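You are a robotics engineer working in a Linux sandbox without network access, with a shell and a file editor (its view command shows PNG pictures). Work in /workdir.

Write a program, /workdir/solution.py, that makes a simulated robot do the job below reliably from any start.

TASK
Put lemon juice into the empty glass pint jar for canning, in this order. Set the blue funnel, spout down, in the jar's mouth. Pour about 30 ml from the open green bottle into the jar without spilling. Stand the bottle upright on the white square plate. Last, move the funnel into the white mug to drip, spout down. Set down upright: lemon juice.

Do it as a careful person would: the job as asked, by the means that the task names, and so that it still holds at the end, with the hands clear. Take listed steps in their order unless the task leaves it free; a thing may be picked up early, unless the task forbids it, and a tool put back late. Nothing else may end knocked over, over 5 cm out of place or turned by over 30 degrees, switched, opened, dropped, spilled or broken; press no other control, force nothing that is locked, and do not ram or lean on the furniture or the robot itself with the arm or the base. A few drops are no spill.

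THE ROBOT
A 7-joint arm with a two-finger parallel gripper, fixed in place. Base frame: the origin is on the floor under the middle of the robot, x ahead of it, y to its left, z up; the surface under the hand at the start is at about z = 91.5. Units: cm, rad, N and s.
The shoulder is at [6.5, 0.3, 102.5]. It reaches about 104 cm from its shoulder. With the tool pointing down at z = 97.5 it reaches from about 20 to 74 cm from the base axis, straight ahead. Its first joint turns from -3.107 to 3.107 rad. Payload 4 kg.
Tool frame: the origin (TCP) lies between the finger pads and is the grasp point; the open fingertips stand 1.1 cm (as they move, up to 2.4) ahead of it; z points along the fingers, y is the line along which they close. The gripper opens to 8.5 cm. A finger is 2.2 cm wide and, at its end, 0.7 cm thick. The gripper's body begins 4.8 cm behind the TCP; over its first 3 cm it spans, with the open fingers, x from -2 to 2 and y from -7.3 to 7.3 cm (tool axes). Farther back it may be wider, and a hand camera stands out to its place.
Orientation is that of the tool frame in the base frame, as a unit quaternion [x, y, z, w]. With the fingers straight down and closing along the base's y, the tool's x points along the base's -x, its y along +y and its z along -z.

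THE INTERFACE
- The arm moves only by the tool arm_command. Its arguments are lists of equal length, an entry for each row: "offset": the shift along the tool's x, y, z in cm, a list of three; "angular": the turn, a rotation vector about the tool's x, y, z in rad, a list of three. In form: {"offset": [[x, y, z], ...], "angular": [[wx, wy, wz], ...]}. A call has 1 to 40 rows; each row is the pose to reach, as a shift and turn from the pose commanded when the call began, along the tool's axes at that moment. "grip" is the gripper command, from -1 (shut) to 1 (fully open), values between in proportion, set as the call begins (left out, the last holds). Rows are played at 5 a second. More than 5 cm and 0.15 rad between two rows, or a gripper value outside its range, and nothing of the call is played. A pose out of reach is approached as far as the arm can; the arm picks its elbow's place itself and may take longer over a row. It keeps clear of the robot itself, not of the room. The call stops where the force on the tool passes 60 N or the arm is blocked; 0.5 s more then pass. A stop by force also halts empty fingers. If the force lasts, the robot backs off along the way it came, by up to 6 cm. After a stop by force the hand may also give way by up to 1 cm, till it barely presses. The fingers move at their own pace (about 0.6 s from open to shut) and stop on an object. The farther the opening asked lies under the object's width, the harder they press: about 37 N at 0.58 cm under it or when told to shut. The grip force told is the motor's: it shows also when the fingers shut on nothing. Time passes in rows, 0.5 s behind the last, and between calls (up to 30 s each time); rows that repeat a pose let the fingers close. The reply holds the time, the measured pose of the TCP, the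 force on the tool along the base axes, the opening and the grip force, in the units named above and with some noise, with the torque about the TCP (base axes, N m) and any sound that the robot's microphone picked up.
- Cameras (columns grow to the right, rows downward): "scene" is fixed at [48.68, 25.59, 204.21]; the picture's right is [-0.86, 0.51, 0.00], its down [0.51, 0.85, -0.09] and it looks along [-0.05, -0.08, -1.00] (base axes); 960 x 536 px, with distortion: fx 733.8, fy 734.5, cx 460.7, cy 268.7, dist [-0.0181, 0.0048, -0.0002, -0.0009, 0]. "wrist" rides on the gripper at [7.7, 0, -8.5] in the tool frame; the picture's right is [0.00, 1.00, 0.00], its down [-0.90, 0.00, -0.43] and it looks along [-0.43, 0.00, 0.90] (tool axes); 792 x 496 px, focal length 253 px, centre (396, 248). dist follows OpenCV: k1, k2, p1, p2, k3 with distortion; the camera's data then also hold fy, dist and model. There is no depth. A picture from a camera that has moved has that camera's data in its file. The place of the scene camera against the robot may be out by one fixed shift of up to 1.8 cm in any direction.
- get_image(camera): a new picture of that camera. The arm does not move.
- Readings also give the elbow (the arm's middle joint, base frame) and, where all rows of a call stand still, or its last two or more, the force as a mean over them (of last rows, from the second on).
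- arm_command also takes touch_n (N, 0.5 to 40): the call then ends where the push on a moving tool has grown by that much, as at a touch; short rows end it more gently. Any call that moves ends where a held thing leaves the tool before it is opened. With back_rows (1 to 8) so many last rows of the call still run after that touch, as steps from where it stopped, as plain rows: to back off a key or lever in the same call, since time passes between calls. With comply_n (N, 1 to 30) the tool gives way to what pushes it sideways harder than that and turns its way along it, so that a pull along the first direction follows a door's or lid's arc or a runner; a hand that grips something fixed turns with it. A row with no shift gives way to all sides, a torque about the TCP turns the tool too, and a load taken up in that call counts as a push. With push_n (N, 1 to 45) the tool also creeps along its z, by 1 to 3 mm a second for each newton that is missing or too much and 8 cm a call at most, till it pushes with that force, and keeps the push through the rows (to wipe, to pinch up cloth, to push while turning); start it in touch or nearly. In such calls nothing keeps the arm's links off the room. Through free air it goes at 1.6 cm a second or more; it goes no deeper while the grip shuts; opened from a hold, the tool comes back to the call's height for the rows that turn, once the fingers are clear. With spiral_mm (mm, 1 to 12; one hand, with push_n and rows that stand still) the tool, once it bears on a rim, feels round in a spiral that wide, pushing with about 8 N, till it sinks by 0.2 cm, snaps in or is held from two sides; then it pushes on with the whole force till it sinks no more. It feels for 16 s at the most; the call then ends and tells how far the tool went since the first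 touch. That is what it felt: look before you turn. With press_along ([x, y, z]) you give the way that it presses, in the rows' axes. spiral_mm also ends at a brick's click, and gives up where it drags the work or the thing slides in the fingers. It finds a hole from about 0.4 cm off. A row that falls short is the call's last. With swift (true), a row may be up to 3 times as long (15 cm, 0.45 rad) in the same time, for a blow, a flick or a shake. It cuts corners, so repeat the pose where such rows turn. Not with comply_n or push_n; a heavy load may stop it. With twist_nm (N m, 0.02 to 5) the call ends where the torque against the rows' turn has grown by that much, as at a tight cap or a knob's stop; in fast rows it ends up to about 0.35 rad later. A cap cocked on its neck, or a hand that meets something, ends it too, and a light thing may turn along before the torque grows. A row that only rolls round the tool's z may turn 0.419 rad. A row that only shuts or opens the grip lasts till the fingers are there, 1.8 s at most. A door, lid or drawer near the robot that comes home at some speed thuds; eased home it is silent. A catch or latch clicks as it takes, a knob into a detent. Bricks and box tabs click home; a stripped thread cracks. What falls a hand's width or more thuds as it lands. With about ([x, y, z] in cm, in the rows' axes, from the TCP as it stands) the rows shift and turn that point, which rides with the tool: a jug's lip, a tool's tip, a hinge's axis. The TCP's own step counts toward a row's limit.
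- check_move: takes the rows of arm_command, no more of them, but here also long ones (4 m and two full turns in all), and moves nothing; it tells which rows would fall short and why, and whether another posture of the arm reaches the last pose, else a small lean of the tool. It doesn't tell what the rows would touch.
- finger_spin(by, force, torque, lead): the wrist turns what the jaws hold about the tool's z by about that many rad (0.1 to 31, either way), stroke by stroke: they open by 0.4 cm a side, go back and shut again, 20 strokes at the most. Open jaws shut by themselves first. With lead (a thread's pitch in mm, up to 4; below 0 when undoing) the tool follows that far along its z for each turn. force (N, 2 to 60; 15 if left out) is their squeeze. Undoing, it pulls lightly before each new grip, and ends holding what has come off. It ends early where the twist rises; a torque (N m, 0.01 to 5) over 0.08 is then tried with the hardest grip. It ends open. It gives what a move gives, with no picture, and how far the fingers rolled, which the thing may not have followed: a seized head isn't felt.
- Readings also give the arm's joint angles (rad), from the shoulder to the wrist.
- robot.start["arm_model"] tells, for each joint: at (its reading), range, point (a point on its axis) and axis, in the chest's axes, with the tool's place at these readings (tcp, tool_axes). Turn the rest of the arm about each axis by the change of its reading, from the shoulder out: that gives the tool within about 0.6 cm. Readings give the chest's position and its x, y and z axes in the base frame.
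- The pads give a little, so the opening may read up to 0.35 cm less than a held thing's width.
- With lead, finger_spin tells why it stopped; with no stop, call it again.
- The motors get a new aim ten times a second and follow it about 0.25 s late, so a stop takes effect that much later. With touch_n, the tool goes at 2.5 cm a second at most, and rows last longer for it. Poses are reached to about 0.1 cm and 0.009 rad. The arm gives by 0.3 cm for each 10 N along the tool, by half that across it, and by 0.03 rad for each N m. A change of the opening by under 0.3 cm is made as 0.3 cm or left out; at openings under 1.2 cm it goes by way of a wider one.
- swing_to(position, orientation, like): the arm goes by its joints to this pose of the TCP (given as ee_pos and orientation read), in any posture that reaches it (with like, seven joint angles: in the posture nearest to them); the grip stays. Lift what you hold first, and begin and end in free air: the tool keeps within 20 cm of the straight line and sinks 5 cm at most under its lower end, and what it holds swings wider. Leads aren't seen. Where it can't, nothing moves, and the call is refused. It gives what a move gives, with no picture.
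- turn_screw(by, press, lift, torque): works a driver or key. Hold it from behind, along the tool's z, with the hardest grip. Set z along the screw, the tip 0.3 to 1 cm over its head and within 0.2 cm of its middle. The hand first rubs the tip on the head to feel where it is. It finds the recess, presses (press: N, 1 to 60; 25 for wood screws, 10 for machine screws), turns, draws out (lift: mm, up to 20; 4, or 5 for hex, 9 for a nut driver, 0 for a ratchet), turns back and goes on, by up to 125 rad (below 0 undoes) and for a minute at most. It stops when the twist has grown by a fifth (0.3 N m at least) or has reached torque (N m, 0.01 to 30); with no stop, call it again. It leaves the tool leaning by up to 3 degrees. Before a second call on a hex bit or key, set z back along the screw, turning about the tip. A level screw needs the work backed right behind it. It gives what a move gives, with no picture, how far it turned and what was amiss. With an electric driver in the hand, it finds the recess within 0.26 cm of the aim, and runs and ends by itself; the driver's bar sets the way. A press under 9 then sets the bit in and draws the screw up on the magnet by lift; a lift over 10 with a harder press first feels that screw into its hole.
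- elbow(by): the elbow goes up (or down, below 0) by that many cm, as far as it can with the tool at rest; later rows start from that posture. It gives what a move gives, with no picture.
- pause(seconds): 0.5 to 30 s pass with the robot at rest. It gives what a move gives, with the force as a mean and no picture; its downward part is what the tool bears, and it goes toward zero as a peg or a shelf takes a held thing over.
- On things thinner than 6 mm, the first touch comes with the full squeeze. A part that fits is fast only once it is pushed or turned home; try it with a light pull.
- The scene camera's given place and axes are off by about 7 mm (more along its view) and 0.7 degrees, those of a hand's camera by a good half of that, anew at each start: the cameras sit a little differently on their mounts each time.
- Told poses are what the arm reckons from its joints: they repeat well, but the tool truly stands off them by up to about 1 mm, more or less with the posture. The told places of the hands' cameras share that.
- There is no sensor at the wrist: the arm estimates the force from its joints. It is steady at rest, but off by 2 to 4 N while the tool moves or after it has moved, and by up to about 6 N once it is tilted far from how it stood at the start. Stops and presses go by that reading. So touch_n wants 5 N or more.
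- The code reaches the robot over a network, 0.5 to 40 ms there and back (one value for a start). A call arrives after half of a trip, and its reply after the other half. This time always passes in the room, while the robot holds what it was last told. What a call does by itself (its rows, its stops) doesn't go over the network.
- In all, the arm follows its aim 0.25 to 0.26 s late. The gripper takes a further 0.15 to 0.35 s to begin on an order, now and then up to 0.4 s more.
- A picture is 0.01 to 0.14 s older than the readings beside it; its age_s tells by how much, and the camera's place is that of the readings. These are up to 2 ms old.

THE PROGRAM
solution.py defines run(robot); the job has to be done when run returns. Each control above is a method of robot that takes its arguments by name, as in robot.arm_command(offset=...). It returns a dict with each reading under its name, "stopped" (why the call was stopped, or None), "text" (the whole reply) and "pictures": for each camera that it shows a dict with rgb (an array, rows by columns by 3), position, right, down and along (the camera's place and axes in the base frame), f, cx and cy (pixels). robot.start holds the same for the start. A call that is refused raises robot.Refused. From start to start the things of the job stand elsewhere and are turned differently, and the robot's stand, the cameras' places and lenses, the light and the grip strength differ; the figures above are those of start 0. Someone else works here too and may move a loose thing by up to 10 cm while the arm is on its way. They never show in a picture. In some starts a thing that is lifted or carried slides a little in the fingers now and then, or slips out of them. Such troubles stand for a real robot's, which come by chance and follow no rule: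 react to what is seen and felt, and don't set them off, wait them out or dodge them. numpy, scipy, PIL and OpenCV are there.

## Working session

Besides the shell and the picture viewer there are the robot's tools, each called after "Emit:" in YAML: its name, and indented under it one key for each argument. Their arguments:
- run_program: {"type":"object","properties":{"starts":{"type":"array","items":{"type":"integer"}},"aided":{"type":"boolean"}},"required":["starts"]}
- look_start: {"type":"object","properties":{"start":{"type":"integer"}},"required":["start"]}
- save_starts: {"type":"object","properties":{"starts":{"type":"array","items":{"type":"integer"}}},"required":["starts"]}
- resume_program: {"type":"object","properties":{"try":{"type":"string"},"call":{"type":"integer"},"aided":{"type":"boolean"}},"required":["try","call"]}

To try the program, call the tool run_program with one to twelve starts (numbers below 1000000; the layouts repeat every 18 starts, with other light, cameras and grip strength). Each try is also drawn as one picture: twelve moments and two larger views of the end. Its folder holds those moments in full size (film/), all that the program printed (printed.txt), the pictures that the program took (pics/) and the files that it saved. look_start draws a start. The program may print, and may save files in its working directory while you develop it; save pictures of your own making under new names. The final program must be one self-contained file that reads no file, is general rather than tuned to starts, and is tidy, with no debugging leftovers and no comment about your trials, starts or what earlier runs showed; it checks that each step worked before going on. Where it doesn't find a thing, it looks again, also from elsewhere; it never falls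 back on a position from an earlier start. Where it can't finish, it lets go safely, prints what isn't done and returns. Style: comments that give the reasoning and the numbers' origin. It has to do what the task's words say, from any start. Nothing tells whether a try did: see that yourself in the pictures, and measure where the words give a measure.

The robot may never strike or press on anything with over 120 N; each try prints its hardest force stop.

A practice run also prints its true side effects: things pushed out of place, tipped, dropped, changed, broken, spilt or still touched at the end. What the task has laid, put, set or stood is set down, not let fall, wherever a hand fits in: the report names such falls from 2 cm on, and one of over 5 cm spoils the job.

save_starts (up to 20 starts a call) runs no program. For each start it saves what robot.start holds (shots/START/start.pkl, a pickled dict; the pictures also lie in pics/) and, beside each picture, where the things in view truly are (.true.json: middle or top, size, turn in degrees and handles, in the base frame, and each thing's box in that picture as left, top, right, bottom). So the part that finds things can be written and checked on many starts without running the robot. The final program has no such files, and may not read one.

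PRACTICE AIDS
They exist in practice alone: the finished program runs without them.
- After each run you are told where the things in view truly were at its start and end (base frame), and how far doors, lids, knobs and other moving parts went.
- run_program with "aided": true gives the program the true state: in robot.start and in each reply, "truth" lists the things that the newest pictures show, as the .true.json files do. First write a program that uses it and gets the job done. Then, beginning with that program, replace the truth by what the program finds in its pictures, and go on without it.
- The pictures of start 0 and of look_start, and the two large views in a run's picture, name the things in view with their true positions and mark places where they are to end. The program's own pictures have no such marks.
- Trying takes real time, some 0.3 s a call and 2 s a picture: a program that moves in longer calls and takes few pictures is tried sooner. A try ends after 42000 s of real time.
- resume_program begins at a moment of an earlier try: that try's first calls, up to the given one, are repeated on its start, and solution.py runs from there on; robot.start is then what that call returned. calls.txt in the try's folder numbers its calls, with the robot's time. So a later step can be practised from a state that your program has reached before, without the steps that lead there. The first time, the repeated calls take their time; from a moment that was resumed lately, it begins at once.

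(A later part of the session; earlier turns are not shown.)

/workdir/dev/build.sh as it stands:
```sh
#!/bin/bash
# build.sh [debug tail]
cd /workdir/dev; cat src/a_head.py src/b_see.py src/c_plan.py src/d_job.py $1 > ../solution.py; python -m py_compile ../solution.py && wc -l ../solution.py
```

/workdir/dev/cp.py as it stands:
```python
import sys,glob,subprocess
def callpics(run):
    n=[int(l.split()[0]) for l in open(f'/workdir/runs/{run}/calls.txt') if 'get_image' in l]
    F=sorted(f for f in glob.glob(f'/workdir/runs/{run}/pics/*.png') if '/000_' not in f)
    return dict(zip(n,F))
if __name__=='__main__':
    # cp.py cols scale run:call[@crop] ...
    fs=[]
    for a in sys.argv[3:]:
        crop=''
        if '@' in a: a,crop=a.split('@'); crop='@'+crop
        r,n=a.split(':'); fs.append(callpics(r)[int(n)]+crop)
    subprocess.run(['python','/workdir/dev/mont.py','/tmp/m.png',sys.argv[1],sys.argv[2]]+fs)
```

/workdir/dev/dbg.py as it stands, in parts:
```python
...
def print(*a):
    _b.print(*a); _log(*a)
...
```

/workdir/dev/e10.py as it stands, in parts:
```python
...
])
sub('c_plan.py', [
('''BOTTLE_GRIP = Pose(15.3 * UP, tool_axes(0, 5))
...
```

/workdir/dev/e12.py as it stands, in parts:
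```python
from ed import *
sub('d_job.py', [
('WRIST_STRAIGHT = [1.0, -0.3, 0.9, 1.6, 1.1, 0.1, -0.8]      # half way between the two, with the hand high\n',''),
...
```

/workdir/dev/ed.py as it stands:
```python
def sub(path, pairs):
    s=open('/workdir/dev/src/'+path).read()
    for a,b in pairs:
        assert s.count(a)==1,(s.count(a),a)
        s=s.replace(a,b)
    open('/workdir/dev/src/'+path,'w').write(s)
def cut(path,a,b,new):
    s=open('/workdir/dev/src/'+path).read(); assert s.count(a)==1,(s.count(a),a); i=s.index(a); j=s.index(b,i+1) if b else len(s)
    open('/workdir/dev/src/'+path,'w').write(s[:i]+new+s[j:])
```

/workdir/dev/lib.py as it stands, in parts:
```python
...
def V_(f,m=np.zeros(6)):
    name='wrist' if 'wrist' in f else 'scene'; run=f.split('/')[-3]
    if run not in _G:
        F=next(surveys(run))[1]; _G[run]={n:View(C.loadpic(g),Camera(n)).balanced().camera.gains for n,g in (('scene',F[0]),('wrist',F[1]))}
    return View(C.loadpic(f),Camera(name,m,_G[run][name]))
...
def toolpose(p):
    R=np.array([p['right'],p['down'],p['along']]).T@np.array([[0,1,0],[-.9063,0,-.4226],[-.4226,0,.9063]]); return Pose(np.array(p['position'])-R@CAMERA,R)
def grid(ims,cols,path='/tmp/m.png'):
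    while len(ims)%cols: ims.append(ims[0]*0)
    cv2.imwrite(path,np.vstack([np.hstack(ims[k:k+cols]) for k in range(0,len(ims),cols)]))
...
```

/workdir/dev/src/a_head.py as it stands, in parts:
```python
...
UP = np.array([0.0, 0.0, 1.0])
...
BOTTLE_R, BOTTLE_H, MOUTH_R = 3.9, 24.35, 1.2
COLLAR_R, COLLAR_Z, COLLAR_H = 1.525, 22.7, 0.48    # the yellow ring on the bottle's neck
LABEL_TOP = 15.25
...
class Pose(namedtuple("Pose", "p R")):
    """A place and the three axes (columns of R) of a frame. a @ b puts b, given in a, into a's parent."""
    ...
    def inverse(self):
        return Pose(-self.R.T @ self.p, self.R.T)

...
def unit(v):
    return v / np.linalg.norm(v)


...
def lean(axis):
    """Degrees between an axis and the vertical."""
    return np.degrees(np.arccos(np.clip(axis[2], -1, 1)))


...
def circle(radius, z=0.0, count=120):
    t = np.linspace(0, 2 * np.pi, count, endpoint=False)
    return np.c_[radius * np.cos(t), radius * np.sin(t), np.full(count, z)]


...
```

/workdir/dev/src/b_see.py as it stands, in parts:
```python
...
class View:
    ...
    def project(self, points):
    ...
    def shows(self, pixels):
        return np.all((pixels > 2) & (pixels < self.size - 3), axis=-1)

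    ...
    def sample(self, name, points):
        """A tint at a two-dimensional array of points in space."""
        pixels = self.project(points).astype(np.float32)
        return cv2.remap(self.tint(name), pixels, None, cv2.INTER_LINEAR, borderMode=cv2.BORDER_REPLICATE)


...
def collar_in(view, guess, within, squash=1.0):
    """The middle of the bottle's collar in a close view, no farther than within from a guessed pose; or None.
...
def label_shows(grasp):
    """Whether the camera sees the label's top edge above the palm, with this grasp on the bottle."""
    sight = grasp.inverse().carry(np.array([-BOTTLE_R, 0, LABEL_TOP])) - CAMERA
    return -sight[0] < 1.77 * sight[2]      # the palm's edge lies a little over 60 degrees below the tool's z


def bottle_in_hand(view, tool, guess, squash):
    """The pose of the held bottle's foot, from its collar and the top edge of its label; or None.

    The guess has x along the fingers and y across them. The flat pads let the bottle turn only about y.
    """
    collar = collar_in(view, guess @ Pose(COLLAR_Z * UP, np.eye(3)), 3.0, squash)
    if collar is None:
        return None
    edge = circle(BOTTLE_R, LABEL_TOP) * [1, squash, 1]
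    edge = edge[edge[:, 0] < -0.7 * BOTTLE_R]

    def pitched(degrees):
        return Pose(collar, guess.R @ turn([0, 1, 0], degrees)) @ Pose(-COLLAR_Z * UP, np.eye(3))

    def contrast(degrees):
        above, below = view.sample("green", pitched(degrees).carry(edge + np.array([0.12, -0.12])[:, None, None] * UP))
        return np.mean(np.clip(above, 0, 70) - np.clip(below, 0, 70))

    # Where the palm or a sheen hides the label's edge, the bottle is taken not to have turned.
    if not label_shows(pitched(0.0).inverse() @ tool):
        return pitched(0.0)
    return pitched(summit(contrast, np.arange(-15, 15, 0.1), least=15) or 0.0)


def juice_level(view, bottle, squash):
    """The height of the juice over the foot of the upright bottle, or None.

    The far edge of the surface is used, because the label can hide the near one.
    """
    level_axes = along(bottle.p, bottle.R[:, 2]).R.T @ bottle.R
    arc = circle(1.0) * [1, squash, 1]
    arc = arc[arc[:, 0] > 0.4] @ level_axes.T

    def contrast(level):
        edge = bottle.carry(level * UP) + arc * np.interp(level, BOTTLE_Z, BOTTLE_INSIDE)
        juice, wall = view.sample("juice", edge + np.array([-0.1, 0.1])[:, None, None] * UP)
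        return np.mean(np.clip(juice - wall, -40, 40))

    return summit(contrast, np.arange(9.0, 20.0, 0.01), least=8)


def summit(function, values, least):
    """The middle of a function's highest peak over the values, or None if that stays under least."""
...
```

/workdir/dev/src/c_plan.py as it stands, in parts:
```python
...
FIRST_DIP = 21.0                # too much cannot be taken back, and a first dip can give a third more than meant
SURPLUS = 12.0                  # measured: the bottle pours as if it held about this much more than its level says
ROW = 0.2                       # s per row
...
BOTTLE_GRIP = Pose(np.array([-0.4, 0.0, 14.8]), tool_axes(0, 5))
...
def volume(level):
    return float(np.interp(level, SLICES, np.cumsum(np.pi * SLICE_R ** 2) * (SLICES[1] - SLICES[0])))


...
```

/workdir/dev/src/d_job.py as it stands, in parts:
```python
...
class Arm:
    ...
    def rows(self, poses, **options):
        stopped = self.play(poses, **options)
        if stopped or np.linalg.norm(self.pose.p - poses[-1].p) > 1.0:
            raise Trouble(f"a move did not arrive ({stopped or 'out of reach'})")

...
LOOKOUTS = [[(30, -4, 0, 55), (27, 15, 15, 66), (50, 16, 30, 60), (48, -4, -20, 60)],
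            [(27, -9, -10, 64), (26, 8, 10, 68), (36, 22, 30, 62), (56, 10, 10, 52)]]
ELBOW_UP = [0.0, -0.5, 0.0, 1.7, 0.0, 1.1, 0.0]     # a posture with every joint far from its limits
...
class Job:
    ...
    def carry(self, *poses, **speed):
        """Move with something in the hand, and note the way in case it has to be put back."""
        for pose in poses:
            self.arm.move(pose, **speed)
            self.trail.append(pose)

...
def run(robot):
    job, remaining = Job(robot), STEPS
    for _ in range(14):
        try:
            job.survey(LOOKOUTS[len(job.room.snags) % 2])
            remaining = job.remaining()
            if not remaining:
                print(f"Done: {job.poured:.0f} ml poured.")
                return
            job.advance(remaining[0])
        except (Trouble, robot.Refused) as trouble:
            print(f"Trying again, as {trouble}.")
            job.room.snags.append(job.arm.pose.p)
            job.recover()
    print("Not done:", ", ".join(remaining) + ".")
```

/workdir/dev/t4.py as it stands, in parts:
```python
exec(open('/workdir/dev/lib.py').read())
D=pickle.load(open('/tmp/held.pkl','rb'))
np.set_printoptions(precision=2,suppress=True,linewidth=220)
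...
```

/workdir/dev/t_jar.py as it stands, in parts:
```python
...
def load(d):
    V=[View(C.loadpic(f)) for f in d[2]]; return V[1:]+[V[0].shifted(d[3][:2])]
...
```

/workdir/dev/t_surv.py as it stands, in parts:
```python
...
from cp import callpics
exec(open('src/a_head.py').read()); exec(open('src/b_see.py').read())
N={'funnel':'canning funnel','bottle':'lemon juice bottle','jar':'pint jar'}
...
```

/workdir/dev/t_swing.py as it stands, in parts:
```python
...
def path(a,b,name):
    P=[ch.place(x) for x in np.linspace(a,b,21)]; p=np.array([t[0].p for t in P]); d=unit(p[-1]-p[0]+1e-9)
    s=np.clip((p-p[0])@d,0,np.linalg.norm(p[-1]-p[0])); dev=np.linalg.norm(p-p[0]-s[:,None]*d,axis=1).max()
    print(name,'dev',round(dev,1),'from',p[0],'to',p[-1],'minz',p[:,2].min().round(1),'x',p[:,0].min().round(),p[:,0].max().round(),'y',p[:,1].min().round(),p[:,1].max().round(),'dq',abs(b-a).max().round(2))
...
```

View /tmp/m.png

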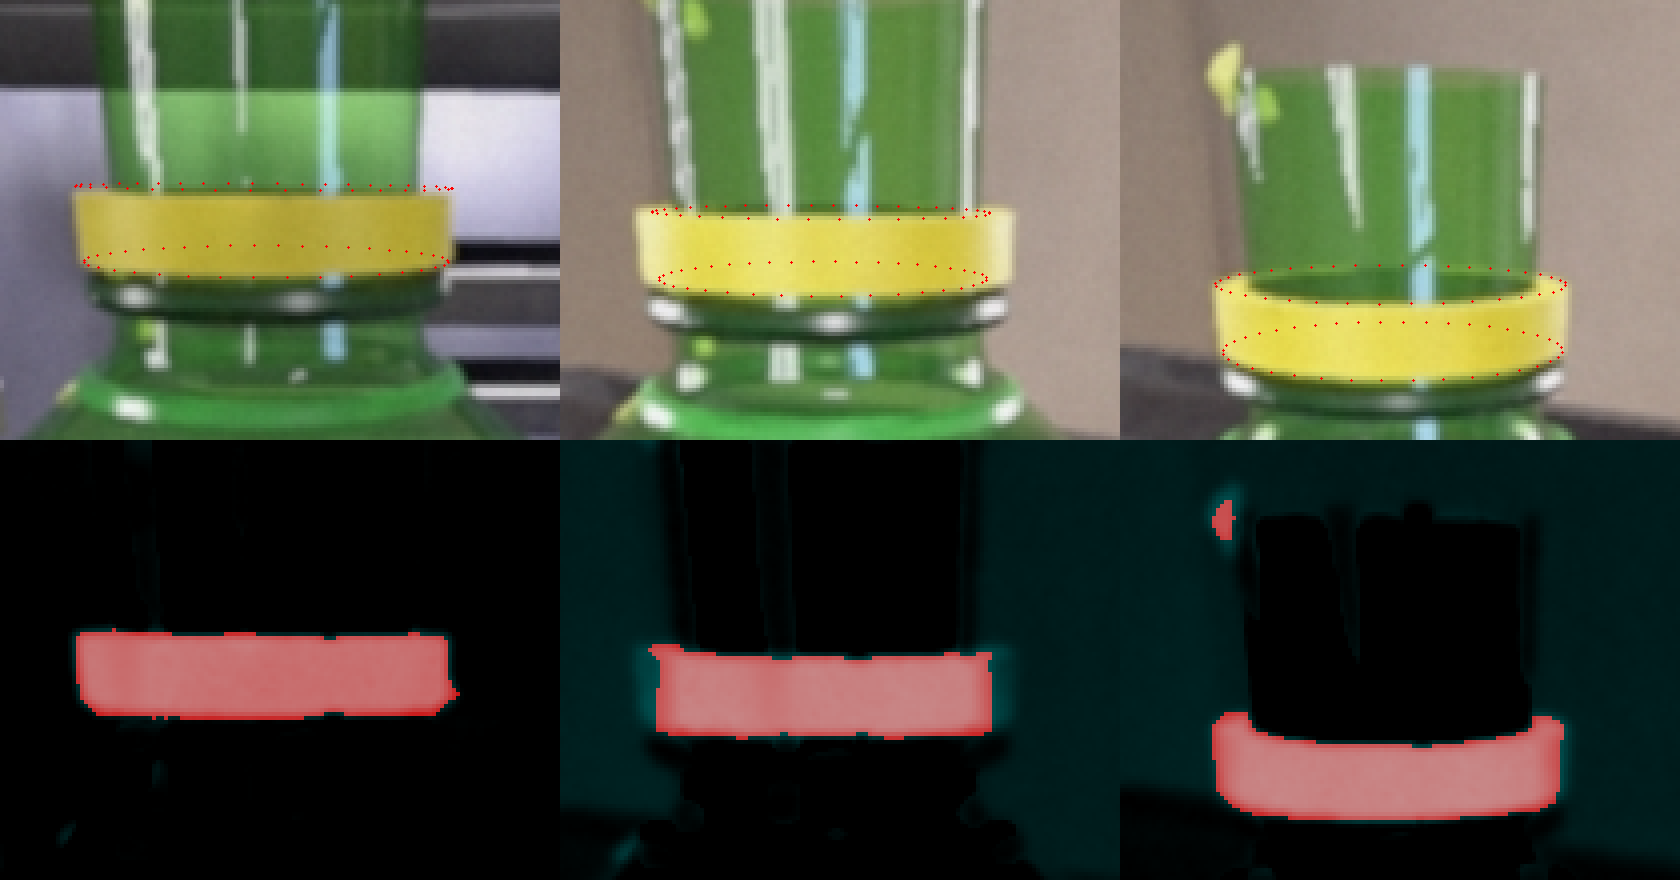

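```bash
cd /workdir/dev; cat > t5.py <<'EOF'
exec(open('/workdir/dev/lib.py').read())
D=pickle.load(open('/tmp/held.pkl','rb'))
np.set_printoptions(precision=1,suppress=True,linewidth=220)
old_collar=collar_in
def new_collar(view, guess, within, squash=1.0):
    band = np.r_[circle(COLLAR_R, COLLAR_H / 2), circle(COLLAR_R, -COLLAR_H / 2)] * [1, squash, 1] @ guess.R.T
    tint = view.tint("yellow")
    rgb=np.asarray(view.picture['rgb'],float)
    def ends(middle):
        pixels = view.project(middle + band)
        return np.r_[pixels[:, 0].min(), pixels.max(0)]
    def edge(profile, index):
        steps = abs(np.diff(profile[index - 4:index + 4]))
        return index - 3.5 + np.average(np.arange(7), weights=np.clip(steps - 0.25 * steps.max(), 0, None) + 1e-9)
    yellow, found = (tint > 0.35 * (view.tint("grey") + 15)).astype(np.uint8), []
    yellow = cv2.morphologyEx(yellow, cv2.MORPH_OPEN, np.ones((3, 1)))
    closed = cv2.morphologyEx(yellow, cv2.MORPH_CLOSE, np.ones((1, 2 * int(np.ptp(ends(guess.p)[:2]) / 8) + 1)))
    blobs = np.vstack([cv2.connectedComponentsWithStats(mask)[2][1:] for mask in (yellow, closed)])
    for x, y, w, h, area in blobs:
        if area > 40 and h < 1.3 * w and view.shows(np.array([[x - 2, y + h - 2], [x + w + 2, y + h + 2]])).all():
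            across, down = tint[y:y + h].max(0), tint[:, x + 2 * w // 5:x + 3 * w // 5 + 1].mean(1)
            seen = np.array([edge(across, x), edge(across, x + w), edge(down, y + h)])
            found.append((least_squares(lambda middle, seen=seen: ends(middle) - seen, guess.p, max_nfev=20).x,seen))
    best = min(found, key=lambda m: np.linalg.norm(m[0] - guess.p), default=None)
    return best
ims=[]; rows=[]
for d in D:
    view=V_(d['f'],d['m']); tool=toolpose(view.picture); squash=d['o']/7.8
    guess=tool@Pose(d['grasp']*[0,0,1]+[-.4,0,0],BOTTLE_GRIP.R).inverse()
    if d['grasp'][2]>16.1 and False: continue
    b=bottle_in_hand(view,tool,guess,squash)
    if b is None: print('none',d['run'],d['n']); continue
    w=Rotation.from_matrix(guess.R.T@b.R).as_rotvec()[1]*57.3
    c,seen=new_collar(view,guess@Pose(COLLAR_Z*UP,np.eye(3)),3.0,squash)
    rows.append((d['run'],d['n'],w))
    y=int(seen[2]); 
    im=np.hstack([view.picture['rgb'][y-30:y+4,int(seen[0])-12:int(seen[0])+12,::-1],view.picture['rgb'][y-30:y+4,int(seen[1])-12:int(seen[1])+12,::-1]])
    im=cv2.resize(np.ascontiguousarray(im),None,fx=3,fy=3,interpolation=cv2.INTER_NEAREST)
    for xx in (12+seen[0]%1+.5,36+seen[1]%1+.5): cv2.line(im,(int(xx*3),0),(int(xx*3),12),(0,0,255),1); cv2.line(im,(int(xx*3),92),(int(xx*3),102),(0,0,255),1)
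    cv2.putText(im,f"{w:.1f}",(55,14),0,.45,(255,255,255),1); ims.append(im)
import itertools
for r,g in itertools.groupby(rows,key=lambda x:x[0]): print(r,np.array([x[2] for x in g]))
grid(ims,12)
EOF
python t5.py
```

```text
017_start0 [-0.1 -0.  -0.6  0.4 -0.5 -0.7 -0.5 -0.9 -1. ]
017_start1 [-0.8 -0.9 -1.  -0.2 -0.9 -0.1 -1.  -0.7 -1.1]
017_start10 [-0.3 -0.2 -0.9  2.  -0.8 -0.2  0.3]
017_start3 [-2.1 -1.6 -0.1 -0.1 -0.3 -0.7 -0.6]
018_start20 [-1.6 -1.5 -0.9 -1.  -2.  -1.  -1.9 -0.   0. ]
018_start22 [-2.5 -2.3 -1.8 -0.5 -1.3 -2.  -2. ]
018_start23 [ 0.7  0.5  3.7  0.9  1.7 -1.9 -1.6]
018_start25 [-1.6 -1.5  0.2 -0.1  0.3 -0.3 -0.5]
018_start26 [-1.6 -1.6  0.7 -1.9  1.   0.  -0.5]
018_start27 [-1.6 -1.7 -2.1 -1.1 -2.2 -1.8 -2.8 -2.8 -2.7  0.  -3.7]
018_start29 [-1.2 -1.2 -0.7  1.1 -0.4 -1.6 -1.6]
019_start24 [-1.6 -1.6  3.6 -0.2  3.2 -0.9  3.2  1.4 -0.5]
019_start30 [-1.7 -1.7 -1.2 -0.1 -1.4 -0.3 -1.2 -1.5 -1.6]
019_start31 [-0.6 -0.4 -0.9  0.5 -1.   0.3 -1.  -1.5 -1.1]
019_start33 [-1.5 -1.6 -2.6 -2.6 -1.6 -1.9 -1.6 -1.6  8.  -3.7 -3.6 -2.7 -3.3 -2.6 -2.4 -2.5]
```

View /tmp/m.png

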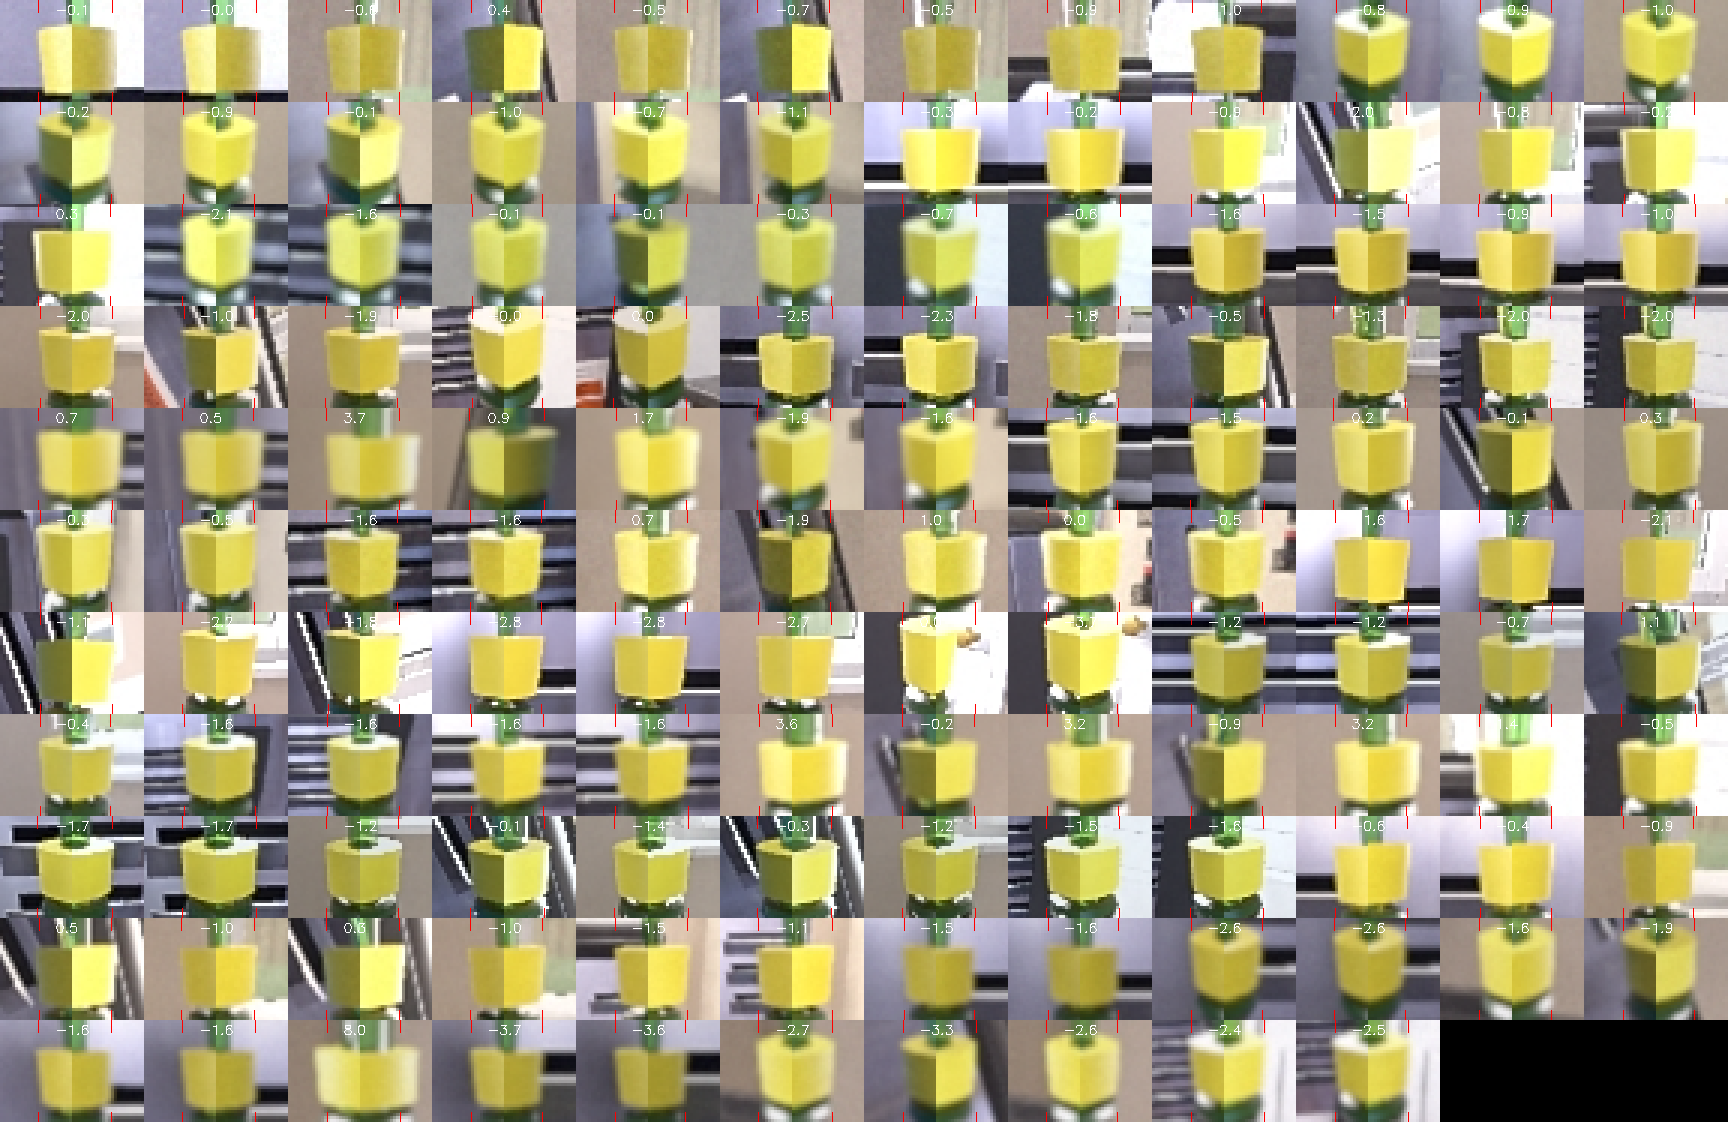

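```bash
cd /workdir/dev; cat > t6.py <<'EOF'
exec(open('/workdir/dev/lib.py').read())
import itertools
D=pickle.load(open('/tmp/held.pkl','rb'))
np.set_printoptions(precision=2,suppress=True,linewidth=220)
def methodB(view,tool,guess,squash):
    collar = collar_in(view, guess @ Pose(COLLAR_Z * UP, np.eye(3)), 3.0, squash)
    edge = circle(BOTTLE_R, LABEL_TOP) * [1, squash, 1]
    edge = edge[edge[:, 0] < -0.7 * BOTTLE_R]
    sight=unit(collar-view.place)
    def farther(by): return Pose(collar+by*sight, guess.R) @ Pose(-COLLAR_Z * UP, np.eye(3))
    def contrast(by):
        above, below = view.sample("green", farther(by).carry(edge + np.array([0.12, -0.12])[:, None, None] * UP))
        return np.mean(np.clip(above, 0, 70) - np.clip(below, 0, 70))
    if not label_shows(farther(0.).inverse()@tool): return farther(0.),np.nan
    s=summit(contrast,np.arange(-1.5,1.0,.01),least=15)
    return farther(s or 0.),(np.nan if s is None else s)
E=[]
for run,g in itertools.groupby(D,key=lambda d:d['run']):
    out=[]
    for d in g:
        view=V_(d['f'],d['m']); tool=toolpose(view.picture); squash=d['o']/7.8
        guess=tool@Pose(d['grasp']*[0,0,1]+[-.4,0,0],BOTTLE_GRIP.R).inverse()
        a=bottle_in_hand(view,tool,guess,squash); b,s=methodB(view,tool,guess,squash)
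        e=[guess.R.T@(x.carry(12.2*UP)-d['T']) for x in (a,b)]
        v=[np.nan,np.nan]
        if lean(guess.R[:,2])<10:
            v=[volume(juice_level(view,x,squash) or 0) for x in (a,b)]
        E.append(np.r_[e[0],e[1]]); out.append(np.r_[d['n'],v,s,e[0][0],e[1][0],(b.inverse()@tool).p[0],lean(b.R[:,2])])
    out=np.array(out); print(run)
    with np.printoptions(precision=1): print(out[:,:3].T); print(out[:,7])
    print(out[:,3:7].T)
E=np.array(E); print(E.mean(0),E.std(0))
EOF
python t6.py
```

```text
017_start0
[[ 76.   78.   83.   86.   92.   95.  101.  105.  108. ]
 [697.1 697.4 696.5   nan 670.8   nan 665.8 665.5 665.2]
 [697.2 697.4 696.9   nan 671.2   nan 666.2 666.3 666.2]]
[ 0.7  0.9  0.4 72.2  0.5 72.8  0.2  0.5  0.4]
[[ 0.01  0.01  0.06 -0.03  0.05  0.07  0.05  0.09  0.1 ]
 [-0.06 -0.06  0.04 -0.1   0.02 -0.01 -0.02  0.05  0.01]
 [-0.07 -0.06 -0.01 -0.06 -0.02 -0.06 -0.06 -0.03 -0.08]
 [-0.49 -0.49 -0.49 -0.49 -0.47 -0.48 -0.47 -0.46 -0.46]]
017_start1
[[ 52.   54.   59.   62.   68.   71.   77.   81.   84. ]
 [737.7 738.  738.7   nan 712.4   nan 707.9 705.4 707.7]
 [738.3 738.7 739.5   nan 713.3   nan 709.1 706.2 709. ]]
[ 0.6  0.6  0.8 70.4  0.7 71.9  0.6  1.3  0. ]
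[[ 0.09  0.1   0.11  0.02  0.09  0.01  0.11  0.08  0.12]
 [ 0.03  0.06  0.12 -0.03  0.04 -0.    0.05  0.04  0.06]
 [-0.03 -0.01  0.05 -0.05 -0.03 -0.01 -0.02 -0.01 -0.03]
 [-0.46 -0.46 -0.46 -0.47 -0.46 -0.47 -0.46 -0.47 -0.46]]
017_start10
[[ 76.   78.   83.   86.   92.   96.   99. ]
 [726.6 726.5 725.9   nan 695.8 693.1 696. ]
 [726.7 726.6 726.2   nan 696.5 693.3 695.7]]
[ 0.4  0.1  0.6 71.2  0.5  1.2  0.6]
[[ 0.03  0.02  0.09 -0.19  0.08  0.02 -0.03]
 [-0.16 -0.16 -0.1  -0.3  -0.11 -0.17 -0.16]
 [-0.19 -0.18 -0.17 -0.13 -0.18 -0.19 -0.13]
 [-0.55 -0.55 -0.55 -0.57 -0.56 -0.56 -0.57]]
017_start3
[[ 52.   54.   59.   62.   68.   72.   75. ]
 [771.3 769.9 770.7   nan 743.1 742.8 743.3]
 [772.1 770.5 770.7   nan 743.3 743.1 743.7]]
[ 0.   0.5  0.8 68.5  0.6  0.5  0.3]
[[ 0.23  0.17  0.01  0.02  0.03  0.07  0.07]
 [ 0.14  0.11 -0.    0.02  0.02  0.07  0.09]
 [-0.02 -0.02 -0.01  0.01  0.    0.02  0.04]
 [-0.77 -0.78 -0.79 -0.78 -0.79 -0.78 -0.78]]
018_start20
[[108.  110.  141.  143.  149.  152.  159.  164.  167. ]
 [790.8 791.1 790.7 791.2 791.5   nan 756.3 769.  769.7]
 [790.9 791.2 790.7 791.2 791.7   nan 757.1 769.  769.7]]
[ 0.8  1.   0.6  0.7  1.2 67.4  0.8  1.7  3. ]
[[ 0.16  0.15  0.09  0.09  0.2   0.1   0.19   nan   nan]
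 [ 0.05  0.04  0.12  0.12  0.1   0.04  0.16 -0.6  -0.69]
 [-0.08 -0.09  0.04  0.04 -0.06 -0.05  0.   -0.6  -0.69]
 [-0.5  -0.5  -0.49 -0.49 -0.46 -0.46 -0.46  0.06  0.13]]
018_start22
[[ 81.   83.   89.   92.   99.  104.  107. ]
 [733.6 732.5 733.2   nan 693.3 693.5 692.4]
 [735.4 734.1 734.4   nan 694.8 695.7 694.7]]
[ 0.6  0.   1.8 71.5  0.7  1.4  1.2]
[[ 0.25  0.23  0.17  0.06  0.13  0.2   0.2 ]
 [ 0.25  0.27  0.16  0.11  0.12  0.06  0.1 ]
 [ 0.03  0.07  0.01  0.07  0.   -0.11 -0.07]
 [-0.49 -0.49 -0.51 -0.51 -0.53 -0.51 -0.52]]
018_start23
[[ 62.   64.   70.   73.   80.   85.   88. ]
 [781.9 782.  782.3   nan 753.  749.9 750.5]
 [781.8 781.9 782.1   nan 752.3 751.2 751.5]]
[ 1.1  0.8  0.8 68.2  2.6  1.7  1.5]
[[-0.06 -0.05 -0.33 -0.09 -0.16  0.21  0.18]
 [-0.17 -0.15 -0.4  -0.18 -0.18  0.1   0.12]
 [-0.11 -0.11 -0.05 -0.09 -0.02 -0.04 -0.  ]
 [-0.55 -0.55 -0.57 -0.55 -0.52 -0.52 -0.53]]
018_start25
[[ 62.   64.   70.   73.   80.   85.   88. ]
 [825.9 826.5 826.6   nan 792.3 791.8 792. ]
 [825.7 826.2 826.7   nan 792.3 791.8 792. ]]
[ 0.9  0.8  1.2 63.8  0.   0.7  0. ]
[[ 0.17  0.16 -0.02  0.02 -0.03  0.04  0.05]
 [ 0.08  0.09 -0.04 -0.03 -0.04 -0.04 -0.  ]
 [-0.05 -0.03 -0.02 -0.04 -0.01 -0.06 -0.04]
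 [-0.2  -0.2  -0.22 -0.21 -0.22 -0.21 -0.22]]
018_start26
[[ 86.   88.   94.   97.  104.  109.  112. ]
 [715.1 715.  718.1   nan 688.8 686.6 686.8]
 [716.4 716.3 717.5   nan 687.8 686.6 687.3]]
[ 0.7  0.6  0.8 72.1  2.   1.2  0.6]
[[ 0.17  0.16 -0.07  0.2  -0.09  0.    0.05]
 [ 0.1   0.11 -0.04  0.14 -0.11 -0.04 -0.05]
 [-0.04 -0.02  0.02 -0.02 -0.02 -0.03 -0.08]
 [-0.47 -0.47 -0.47 -0.45 -0.46 -0.46 -0.45]]
018_start27
[[ 83.   85.   91.   94.  101.  104.  174.  176.  182.  187.  190. ]
 [704.9 703.7 703.6   nan 677.6   nan 671.4 671.8 672.3 700.7 673.8]
 [706.  705.1 705.1   nan 680.3   nan 674.9 675.1 675.5 700.7 678.9]]
[ 0.5  0.8  1.6 72.5  0.8 73.2  0.5  0.6  2.3  2.1  2. ]
[[ 0.16  0.16  0.2   0.11  0.23  0.18  0.28  0.27  0.26   nan  0.39]
 [ 0.3   0.4   0.31  0.26  0.28  0.27  0.35  0.34  0.33 -0.89  0.25]
 [ 0.16  0.25  0.13  0.16  0.1   0.11  0.11  0.11  0.1  -0.89 -0.04]
 [-0.46 -0.46 -0.46 -0.45 -0.37 -0.38 -0.59 -0.59 -0.59  0.39 -0.49]]
018_start29
[[ 62.   64.   70.   73.   80.   85.   88. ]
 [772.3 772.1 771.9   nan 739.  739.2 738.7]
 [772.7 772.5 772.2   nan 739.3 740.2 739.7]]
[ 0.7  0.6  0.7 68.8  1.5  0.9  1. ]
[[ 0.12  0.12  0.07 -0.11  0.04  0.16  0.16]
 [ 0.11  0.11  0.02 -0.11  0.02  0.06  0.1 ]
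 [ 0.01  0.01 -0.04 -0.01 -0.01 -0.07 -0.03]
 [-0.65 -0.65 -0.65 -0.65 -0.65 -0.65 -0.65]]
019_start24
[[ 54.   56.   62.   65.   71.   74.   80.   84.   87. ]
 [757.  757.5 760.2   nan 736.1   nan 729.1 725.3 726.5]
 [757.7 758.2 758.8   nan 734.1   nan 726.9 724.3 726.8]]
[ 0.7  0.4  1.2 69.7  1.7 70.3  2.1  4.1  0.3]
[[ 0.15  0.16 -0.32  0.03 -0.28  0.09 -0.29 -0.13  0.05]
 [ 0.17  0.18 -0.26  0.02 -0.24  0.08 -0.28 -0.08  0.08]
 [ 0.03  0.04  0.09  0.    0.07 -0.    0.03  0.04  0.04]
 [-0.49 -0.49 -0.51 -0.48 -0.5  -0.48 -0.5  -0.5  -0.49]]
019_start30
[[ 54.   56.   62.   65.   71.   74.   80.   84.   87. ]
 [777.9 777.9 778.1   nan 754.1   nan 746.6 747.5 746.7]
 [778.5 778.6 778.5   nan 754.9   nan 747.3 748.4 747.8]]
[ 0.8  0.7  1.3 67.7  0.8 68.9  0.4  1.5  0.8]
[[ 0.17  0.17  0.13  0.01  0.14  0.03  0.12  0.15  0.16]
 [ 0.06  0.07  0.06 -0.04  0.06 -0.05  0.1   0.1   0.12]
 [-0.08 -0.07 -0.04 -0.05 -0.05 -0.07 -0.   -0.02 -0.  ]
 [-0.76 -0.76 -0.77 -0.76 -0.76 -0.76 -0.77 -0.76 -0.76]]
019_start31
[[ 73.   75.   81.   84.   90.   93.   99.  103.  106. ]
 [769.3 769.3 769.1   nan 745.9   nan 736.3 735.  736.7]
 [769.4 769.3 769.2   nan 746.2   nan 736.7 735.7 737.2]]
[ 0.8  0.9  0.5 68.7  1.5 69.7  0.8  1.8  1. ]
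[[ 0.06  0.04  0.09 -0.05  0.09 -0.03  0.09  0.15  0.11]
 [ 0.1   0.09  0.08  0.01  0.14  0.04  0.13  0.21  0.11]
 [ 0.05  0.06  0.    0.06  0.06  0.07  0.05  0.08  0.02]
 [-0.52 -0.52 -0.53 -0.53 -0.52 -0.53 -0.53 -0.52 -0.52]]
019_start33
[[ 74.   76.  114.  116.  122.  125.  163.  165.  171.  207.  209.  215.  218.  224.  228.  231. ]
 [767.4 768.2 767.7 767.8 769.5   nan 746.3 746.3 750.9 744.  743.9 747.5   nan 737.9 738.9 737.5]
 [767.8 768.6 769.3 769.4 770.4   nan 747.  747.  748.8 746.  745.9 749.4   nan 740.  740.9 739.4]]
[ 0.7  0.9  0.7  0.5  2.  68.5  0.9  0.5  1.2  0.6  0.5  2.2 69.9  2.7  1.9  1.2]
[[ 0.15  0.16  0.28  0.28  0.17  0.2   0.15  0.15 -0.68  0.35  0.34  0.28  0.34  0.27  0.25  0.25]
 [ 0.11  0.13  0.19  0.19  0.17  0.18  0.15  0.17 -0.74  0.31  0.3   0.22  0.32  0.18  0.13  0.22]
 [-0.02 -0.01 -0.01 -0.02  0.05  0.03  0.02  0.03  0.03 -0.02 -0.01  0.    0.05 -0.03 -0.06  0.02]
 [-0.43 -0.44 -0.48 -0.48 -0.48 -0.5  -0.45 -0.46 -0.45 -0.72 -0.73 -0.79 -0.79 -0.79 -0.79 -0.8 ]]
[ 0.04  0.02  0.08 -0.03  0.02  0.07] [0.2  0.11 0.1  0.13 0.11 0.1 ]
```

```bash
cd /workdir/dev; cat > /tmp/e.py <<'EOF'
import sys; sys.path.insert(0,'/workdir/dev')
from ed import *
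cut('b_see.py','def bottle_in_hand','def juice_level','''def bottle_in_hand(view, tool, guess, squash):
    """The pose of the held bottle's foot, from its collar and the top edge of its label; or None.

    The guess has x along the fingers and y across them. Hanging from the pads, the bottle may slide, but
    nothing turns it. A sheen can narrow the collar, so that gives only a line of sight, and the label the depth.
    """
    collar = collar_in(view, guess @ Pose(COLLAR_Z * UP, np.eye(3)), 3.0, squash)
    if collar is None:
        return None
    front = np.array([-COLLAR_R, 0, -COLLAR_H / 2])
    sight = (collar - view.place) @ guess.R + front
    depth = (guess.p - view.place) @ guess.R[:, 0] - COLLAR_R
    edge = circle(BOTTLE_R, LABEL_TOP) * [1, squash, 1]
    edge = edge[edge[:, 0] < -0.7 * BOTTLE_R]

    def farther(by):
        return Pose(view.place + guess.R @ (sight * (depth + by) / sight[0] - front - COLLAR_Z * UP), guess.R)

    def contrast(by):
        above, below = view.sample("green", farther(by).carry(edge + np.array([0.12, -0.12])[:, None, None] * UP))
        return np.mean(np.clip(above, 0, 70) - np.clip(below, 0, 70))

    # Where the palm or a sheen hides the label's edge, the bottle is taken to sit as deep as before.
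    if not label_shows(farther(0.0).inverse() @ tool):
        return farther(0.0)
    return farther(summit(contrast, np.arange(-1.0, 1.0, 0.01), least=15) or 0.0)


''')
sub('d_job.py',[('[(27, -9, -10, 64), (26, 8, 10, 68)','[(34, -4, 0, 50), (26, 8, 10, 68)'),('for _ in range(14):\n        try','for _ in range(18):\n        try')])
sub('c_plan.py',[('SURPLUS = 12.0  ','SURPLUS = 15.0  ')])
EOF
python /tmp/e.py
cat > t6.py <<'EOF'
exec(open('/workdir/dev/lib.py').read())
import itertools
D=pickle.load(open('/tmp/held.pkl','rb'))
np.set_printoptions(precision=2,suppress=True,linewidth=220)
E=[]
for run,g in itertools.groupby(D,key=lambda d:d['run']):
    out=[]; grasp=BOTTLE_GRIP; last=0
    for d in g:
        if d['n']-last>20: grasp=BOTTLE_GRIP
        last=d['n']
        view=V_(d['f'],d['m']); tool=toolpose(view.picture); squash=d['o']/7.8
        guess=tool@grasp.inverse()
        b=bottle_in_hand(view,tool,guess,squash); grasp=b.inverse()@tool
        e=guess.R.T@(b.carry(12.2*UP)-d['T']); v=np.nan
        if lean(guess.R[:,2])<10: v=volume(juice_level(view,b,squash) or 0)
        E.append(e); out.append(np.r_[v,e[0],grasp.p[2]])
    out=np.array(out); print(run)
    with np.printoptions(precision=1): print(out[:,0]); print(out[:,2])
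    print(out[:,1])
E=np.array(E); print(E.mean(0),E.std(0),abs(E).max(0))
EOF
python t6.py
```

```text
017_start0
[697.2 697.4 697.    nan 671.3   nan 666.4 666.5 666.3]
[14.7 14.7 14.7 14.7 14.7 14.7 14.7 14.7 14.7]
[-0.07 -0.06 -0.01 -0.06 -0.02 -0.06 -0.06 -0.02 -0.08]
017_start1
[738.5 738.9 739.6   nan 713.5   nan 709.3 706.4 709.1]
[14.9 14.9 14.8 14.8 14.8 14.8 14.8 14.8 14.8]
[-0.02 -0.01  0.05 -0.05 -0.03 -0.01 -0.02 -0.01 -0.02]
017_start10
[726.7 726.7 726.4   nan 696.6 693.3 695.6]
[14.5 14.5 14.5 14.5 14.5 14.5 14.5]
[-0.19 -0.18 -0.17 -0.13 -0.18 -0.19 -0.13]
017_start3
[772.6 770.8 770.6   nan 743.1 743.1 743.6]
[14.6 14.6 14.6 14.6 14.6 14.6 14.6]
[-0.01 -0.01 -0.01  0.01  0.    0.02  0.04]
018_start20
[791.1 791.5 790.8 791.3 791.9   nan 757.3 762.7 762.3]
[14.8 14.8 14.7 14.7 14.9 14.9 14.9 15.5 15.5]
[-0.07 -0.09  0.04  0.04 -0.06 -0.04  0.01 -0.16 -0.17]
018_start22
[735.8 734.5 734.7   nan 694.9 696.  694.9]
[14.9 14.9 14.9 14.9 14.9 14.9 14.9]
[ 0.04  0.08  0.02  0.07  0.01 -0.11 -0.07]
018_start23
[781.7 781.8 781.5   nan 751.9 751.6 751.8]
[14.7 14.7 14.7 14.9 14.9 15.5 15.5]
[-0.11 -0.11 -0.06 -0.1  -0.03 -0.04 -0.  ]
018_start25
[826.1 826.6 826.6   nan 792.2 791.9 792.2]
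[14.5 14.5 14.5 14.5 14.5 14.5 14.5]
[-0.04 -0.03 -0.02 -0.04 -0.01 -0.06 -0.04]
018_start26
[716.7 716.5 717.3   nan 687.7 686.7 687.4]
[14.6 14.6 14.6 14.6 14.6 14.6 14.6]
[-0.03 -0.02  0.02 -0.02 -0.03 -0.03 -0.08]
018_start27
[706.2 705.2 705.2   nan 680.4   nan 675.2 675.5 675.9 680.6 679.8]
[14.6 14.6 14.6 14.6 15.  15.  14.7 14.7 14.7 15.3 15.2]
[ 0.16  0.25  0.13  0.16  0.11  0.11  0.11  0.11  0.11  0.01 -0.03]
018_start29
[773.  772.7 772.3   nan 739.3 740.4 739.9]
[14.5 14.5 14.5 14.5 14.5 14.5 14.5]
[ 0.01  0.01 -0.04 -0.01 -0.01 -0.06 -0.03]
019_start24
[757.9 758.5 758.3   nan 733.6   nan 726.5 724.1 726.8]
[14.7 14.7 14.7 14.7 14.7 14.7 14.7 14.7 14.7]
[0.03 0.04 0.08 0.   0.06 0.   0.02 0.04 0.04]
019_start30
[778.8 778.9 778.7   nan 755.2   nan 747.6 748.7 748. ]
[14.7 14.7 14.7 14.7 14.7 14.7 14.7 14.7 14.7]
[-0.07 -0.07 -0.04 -0.05 -0.05 -0.07  0.   -0.02  0.  ]
019_start31
[769.5 769.4 769.3   nan 746.2   nan 736.7 735.8 737.2]
[14.6 14.5 14.5 14.6 14.5 14.5 14.5 14.5 14.5]
[0.05 0.06 0.01 0.06 0.06 0.07 0.05 0.09 0.02]
019_start33
[768.  768.8 770.  770.2 771.    nan 747.2 747.2 747.7 746.5 746.4 750.    nan 740.7 741.7 740.2]
[14.7 14.7 15.6 15.6 15.6 15.6 14.7 14.7 14.8 14.7 14.7 15.4 15.4 15.4 15.4 15.4]
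[-0.02 -0.    0.   -0.    0.05  0.04  0.02  0.04  0.01 -0.01 -0.    0.01  0.07 -0.02 -0.05  0.03]
[-0.01  0.02  0.06] [0.07 0.11 0.1 ] [0.25 0.34 0.32]
```

```bash
cd /workdir/dev; ./build.sh dbg.py
```

```text
1417 ../solution.py
```

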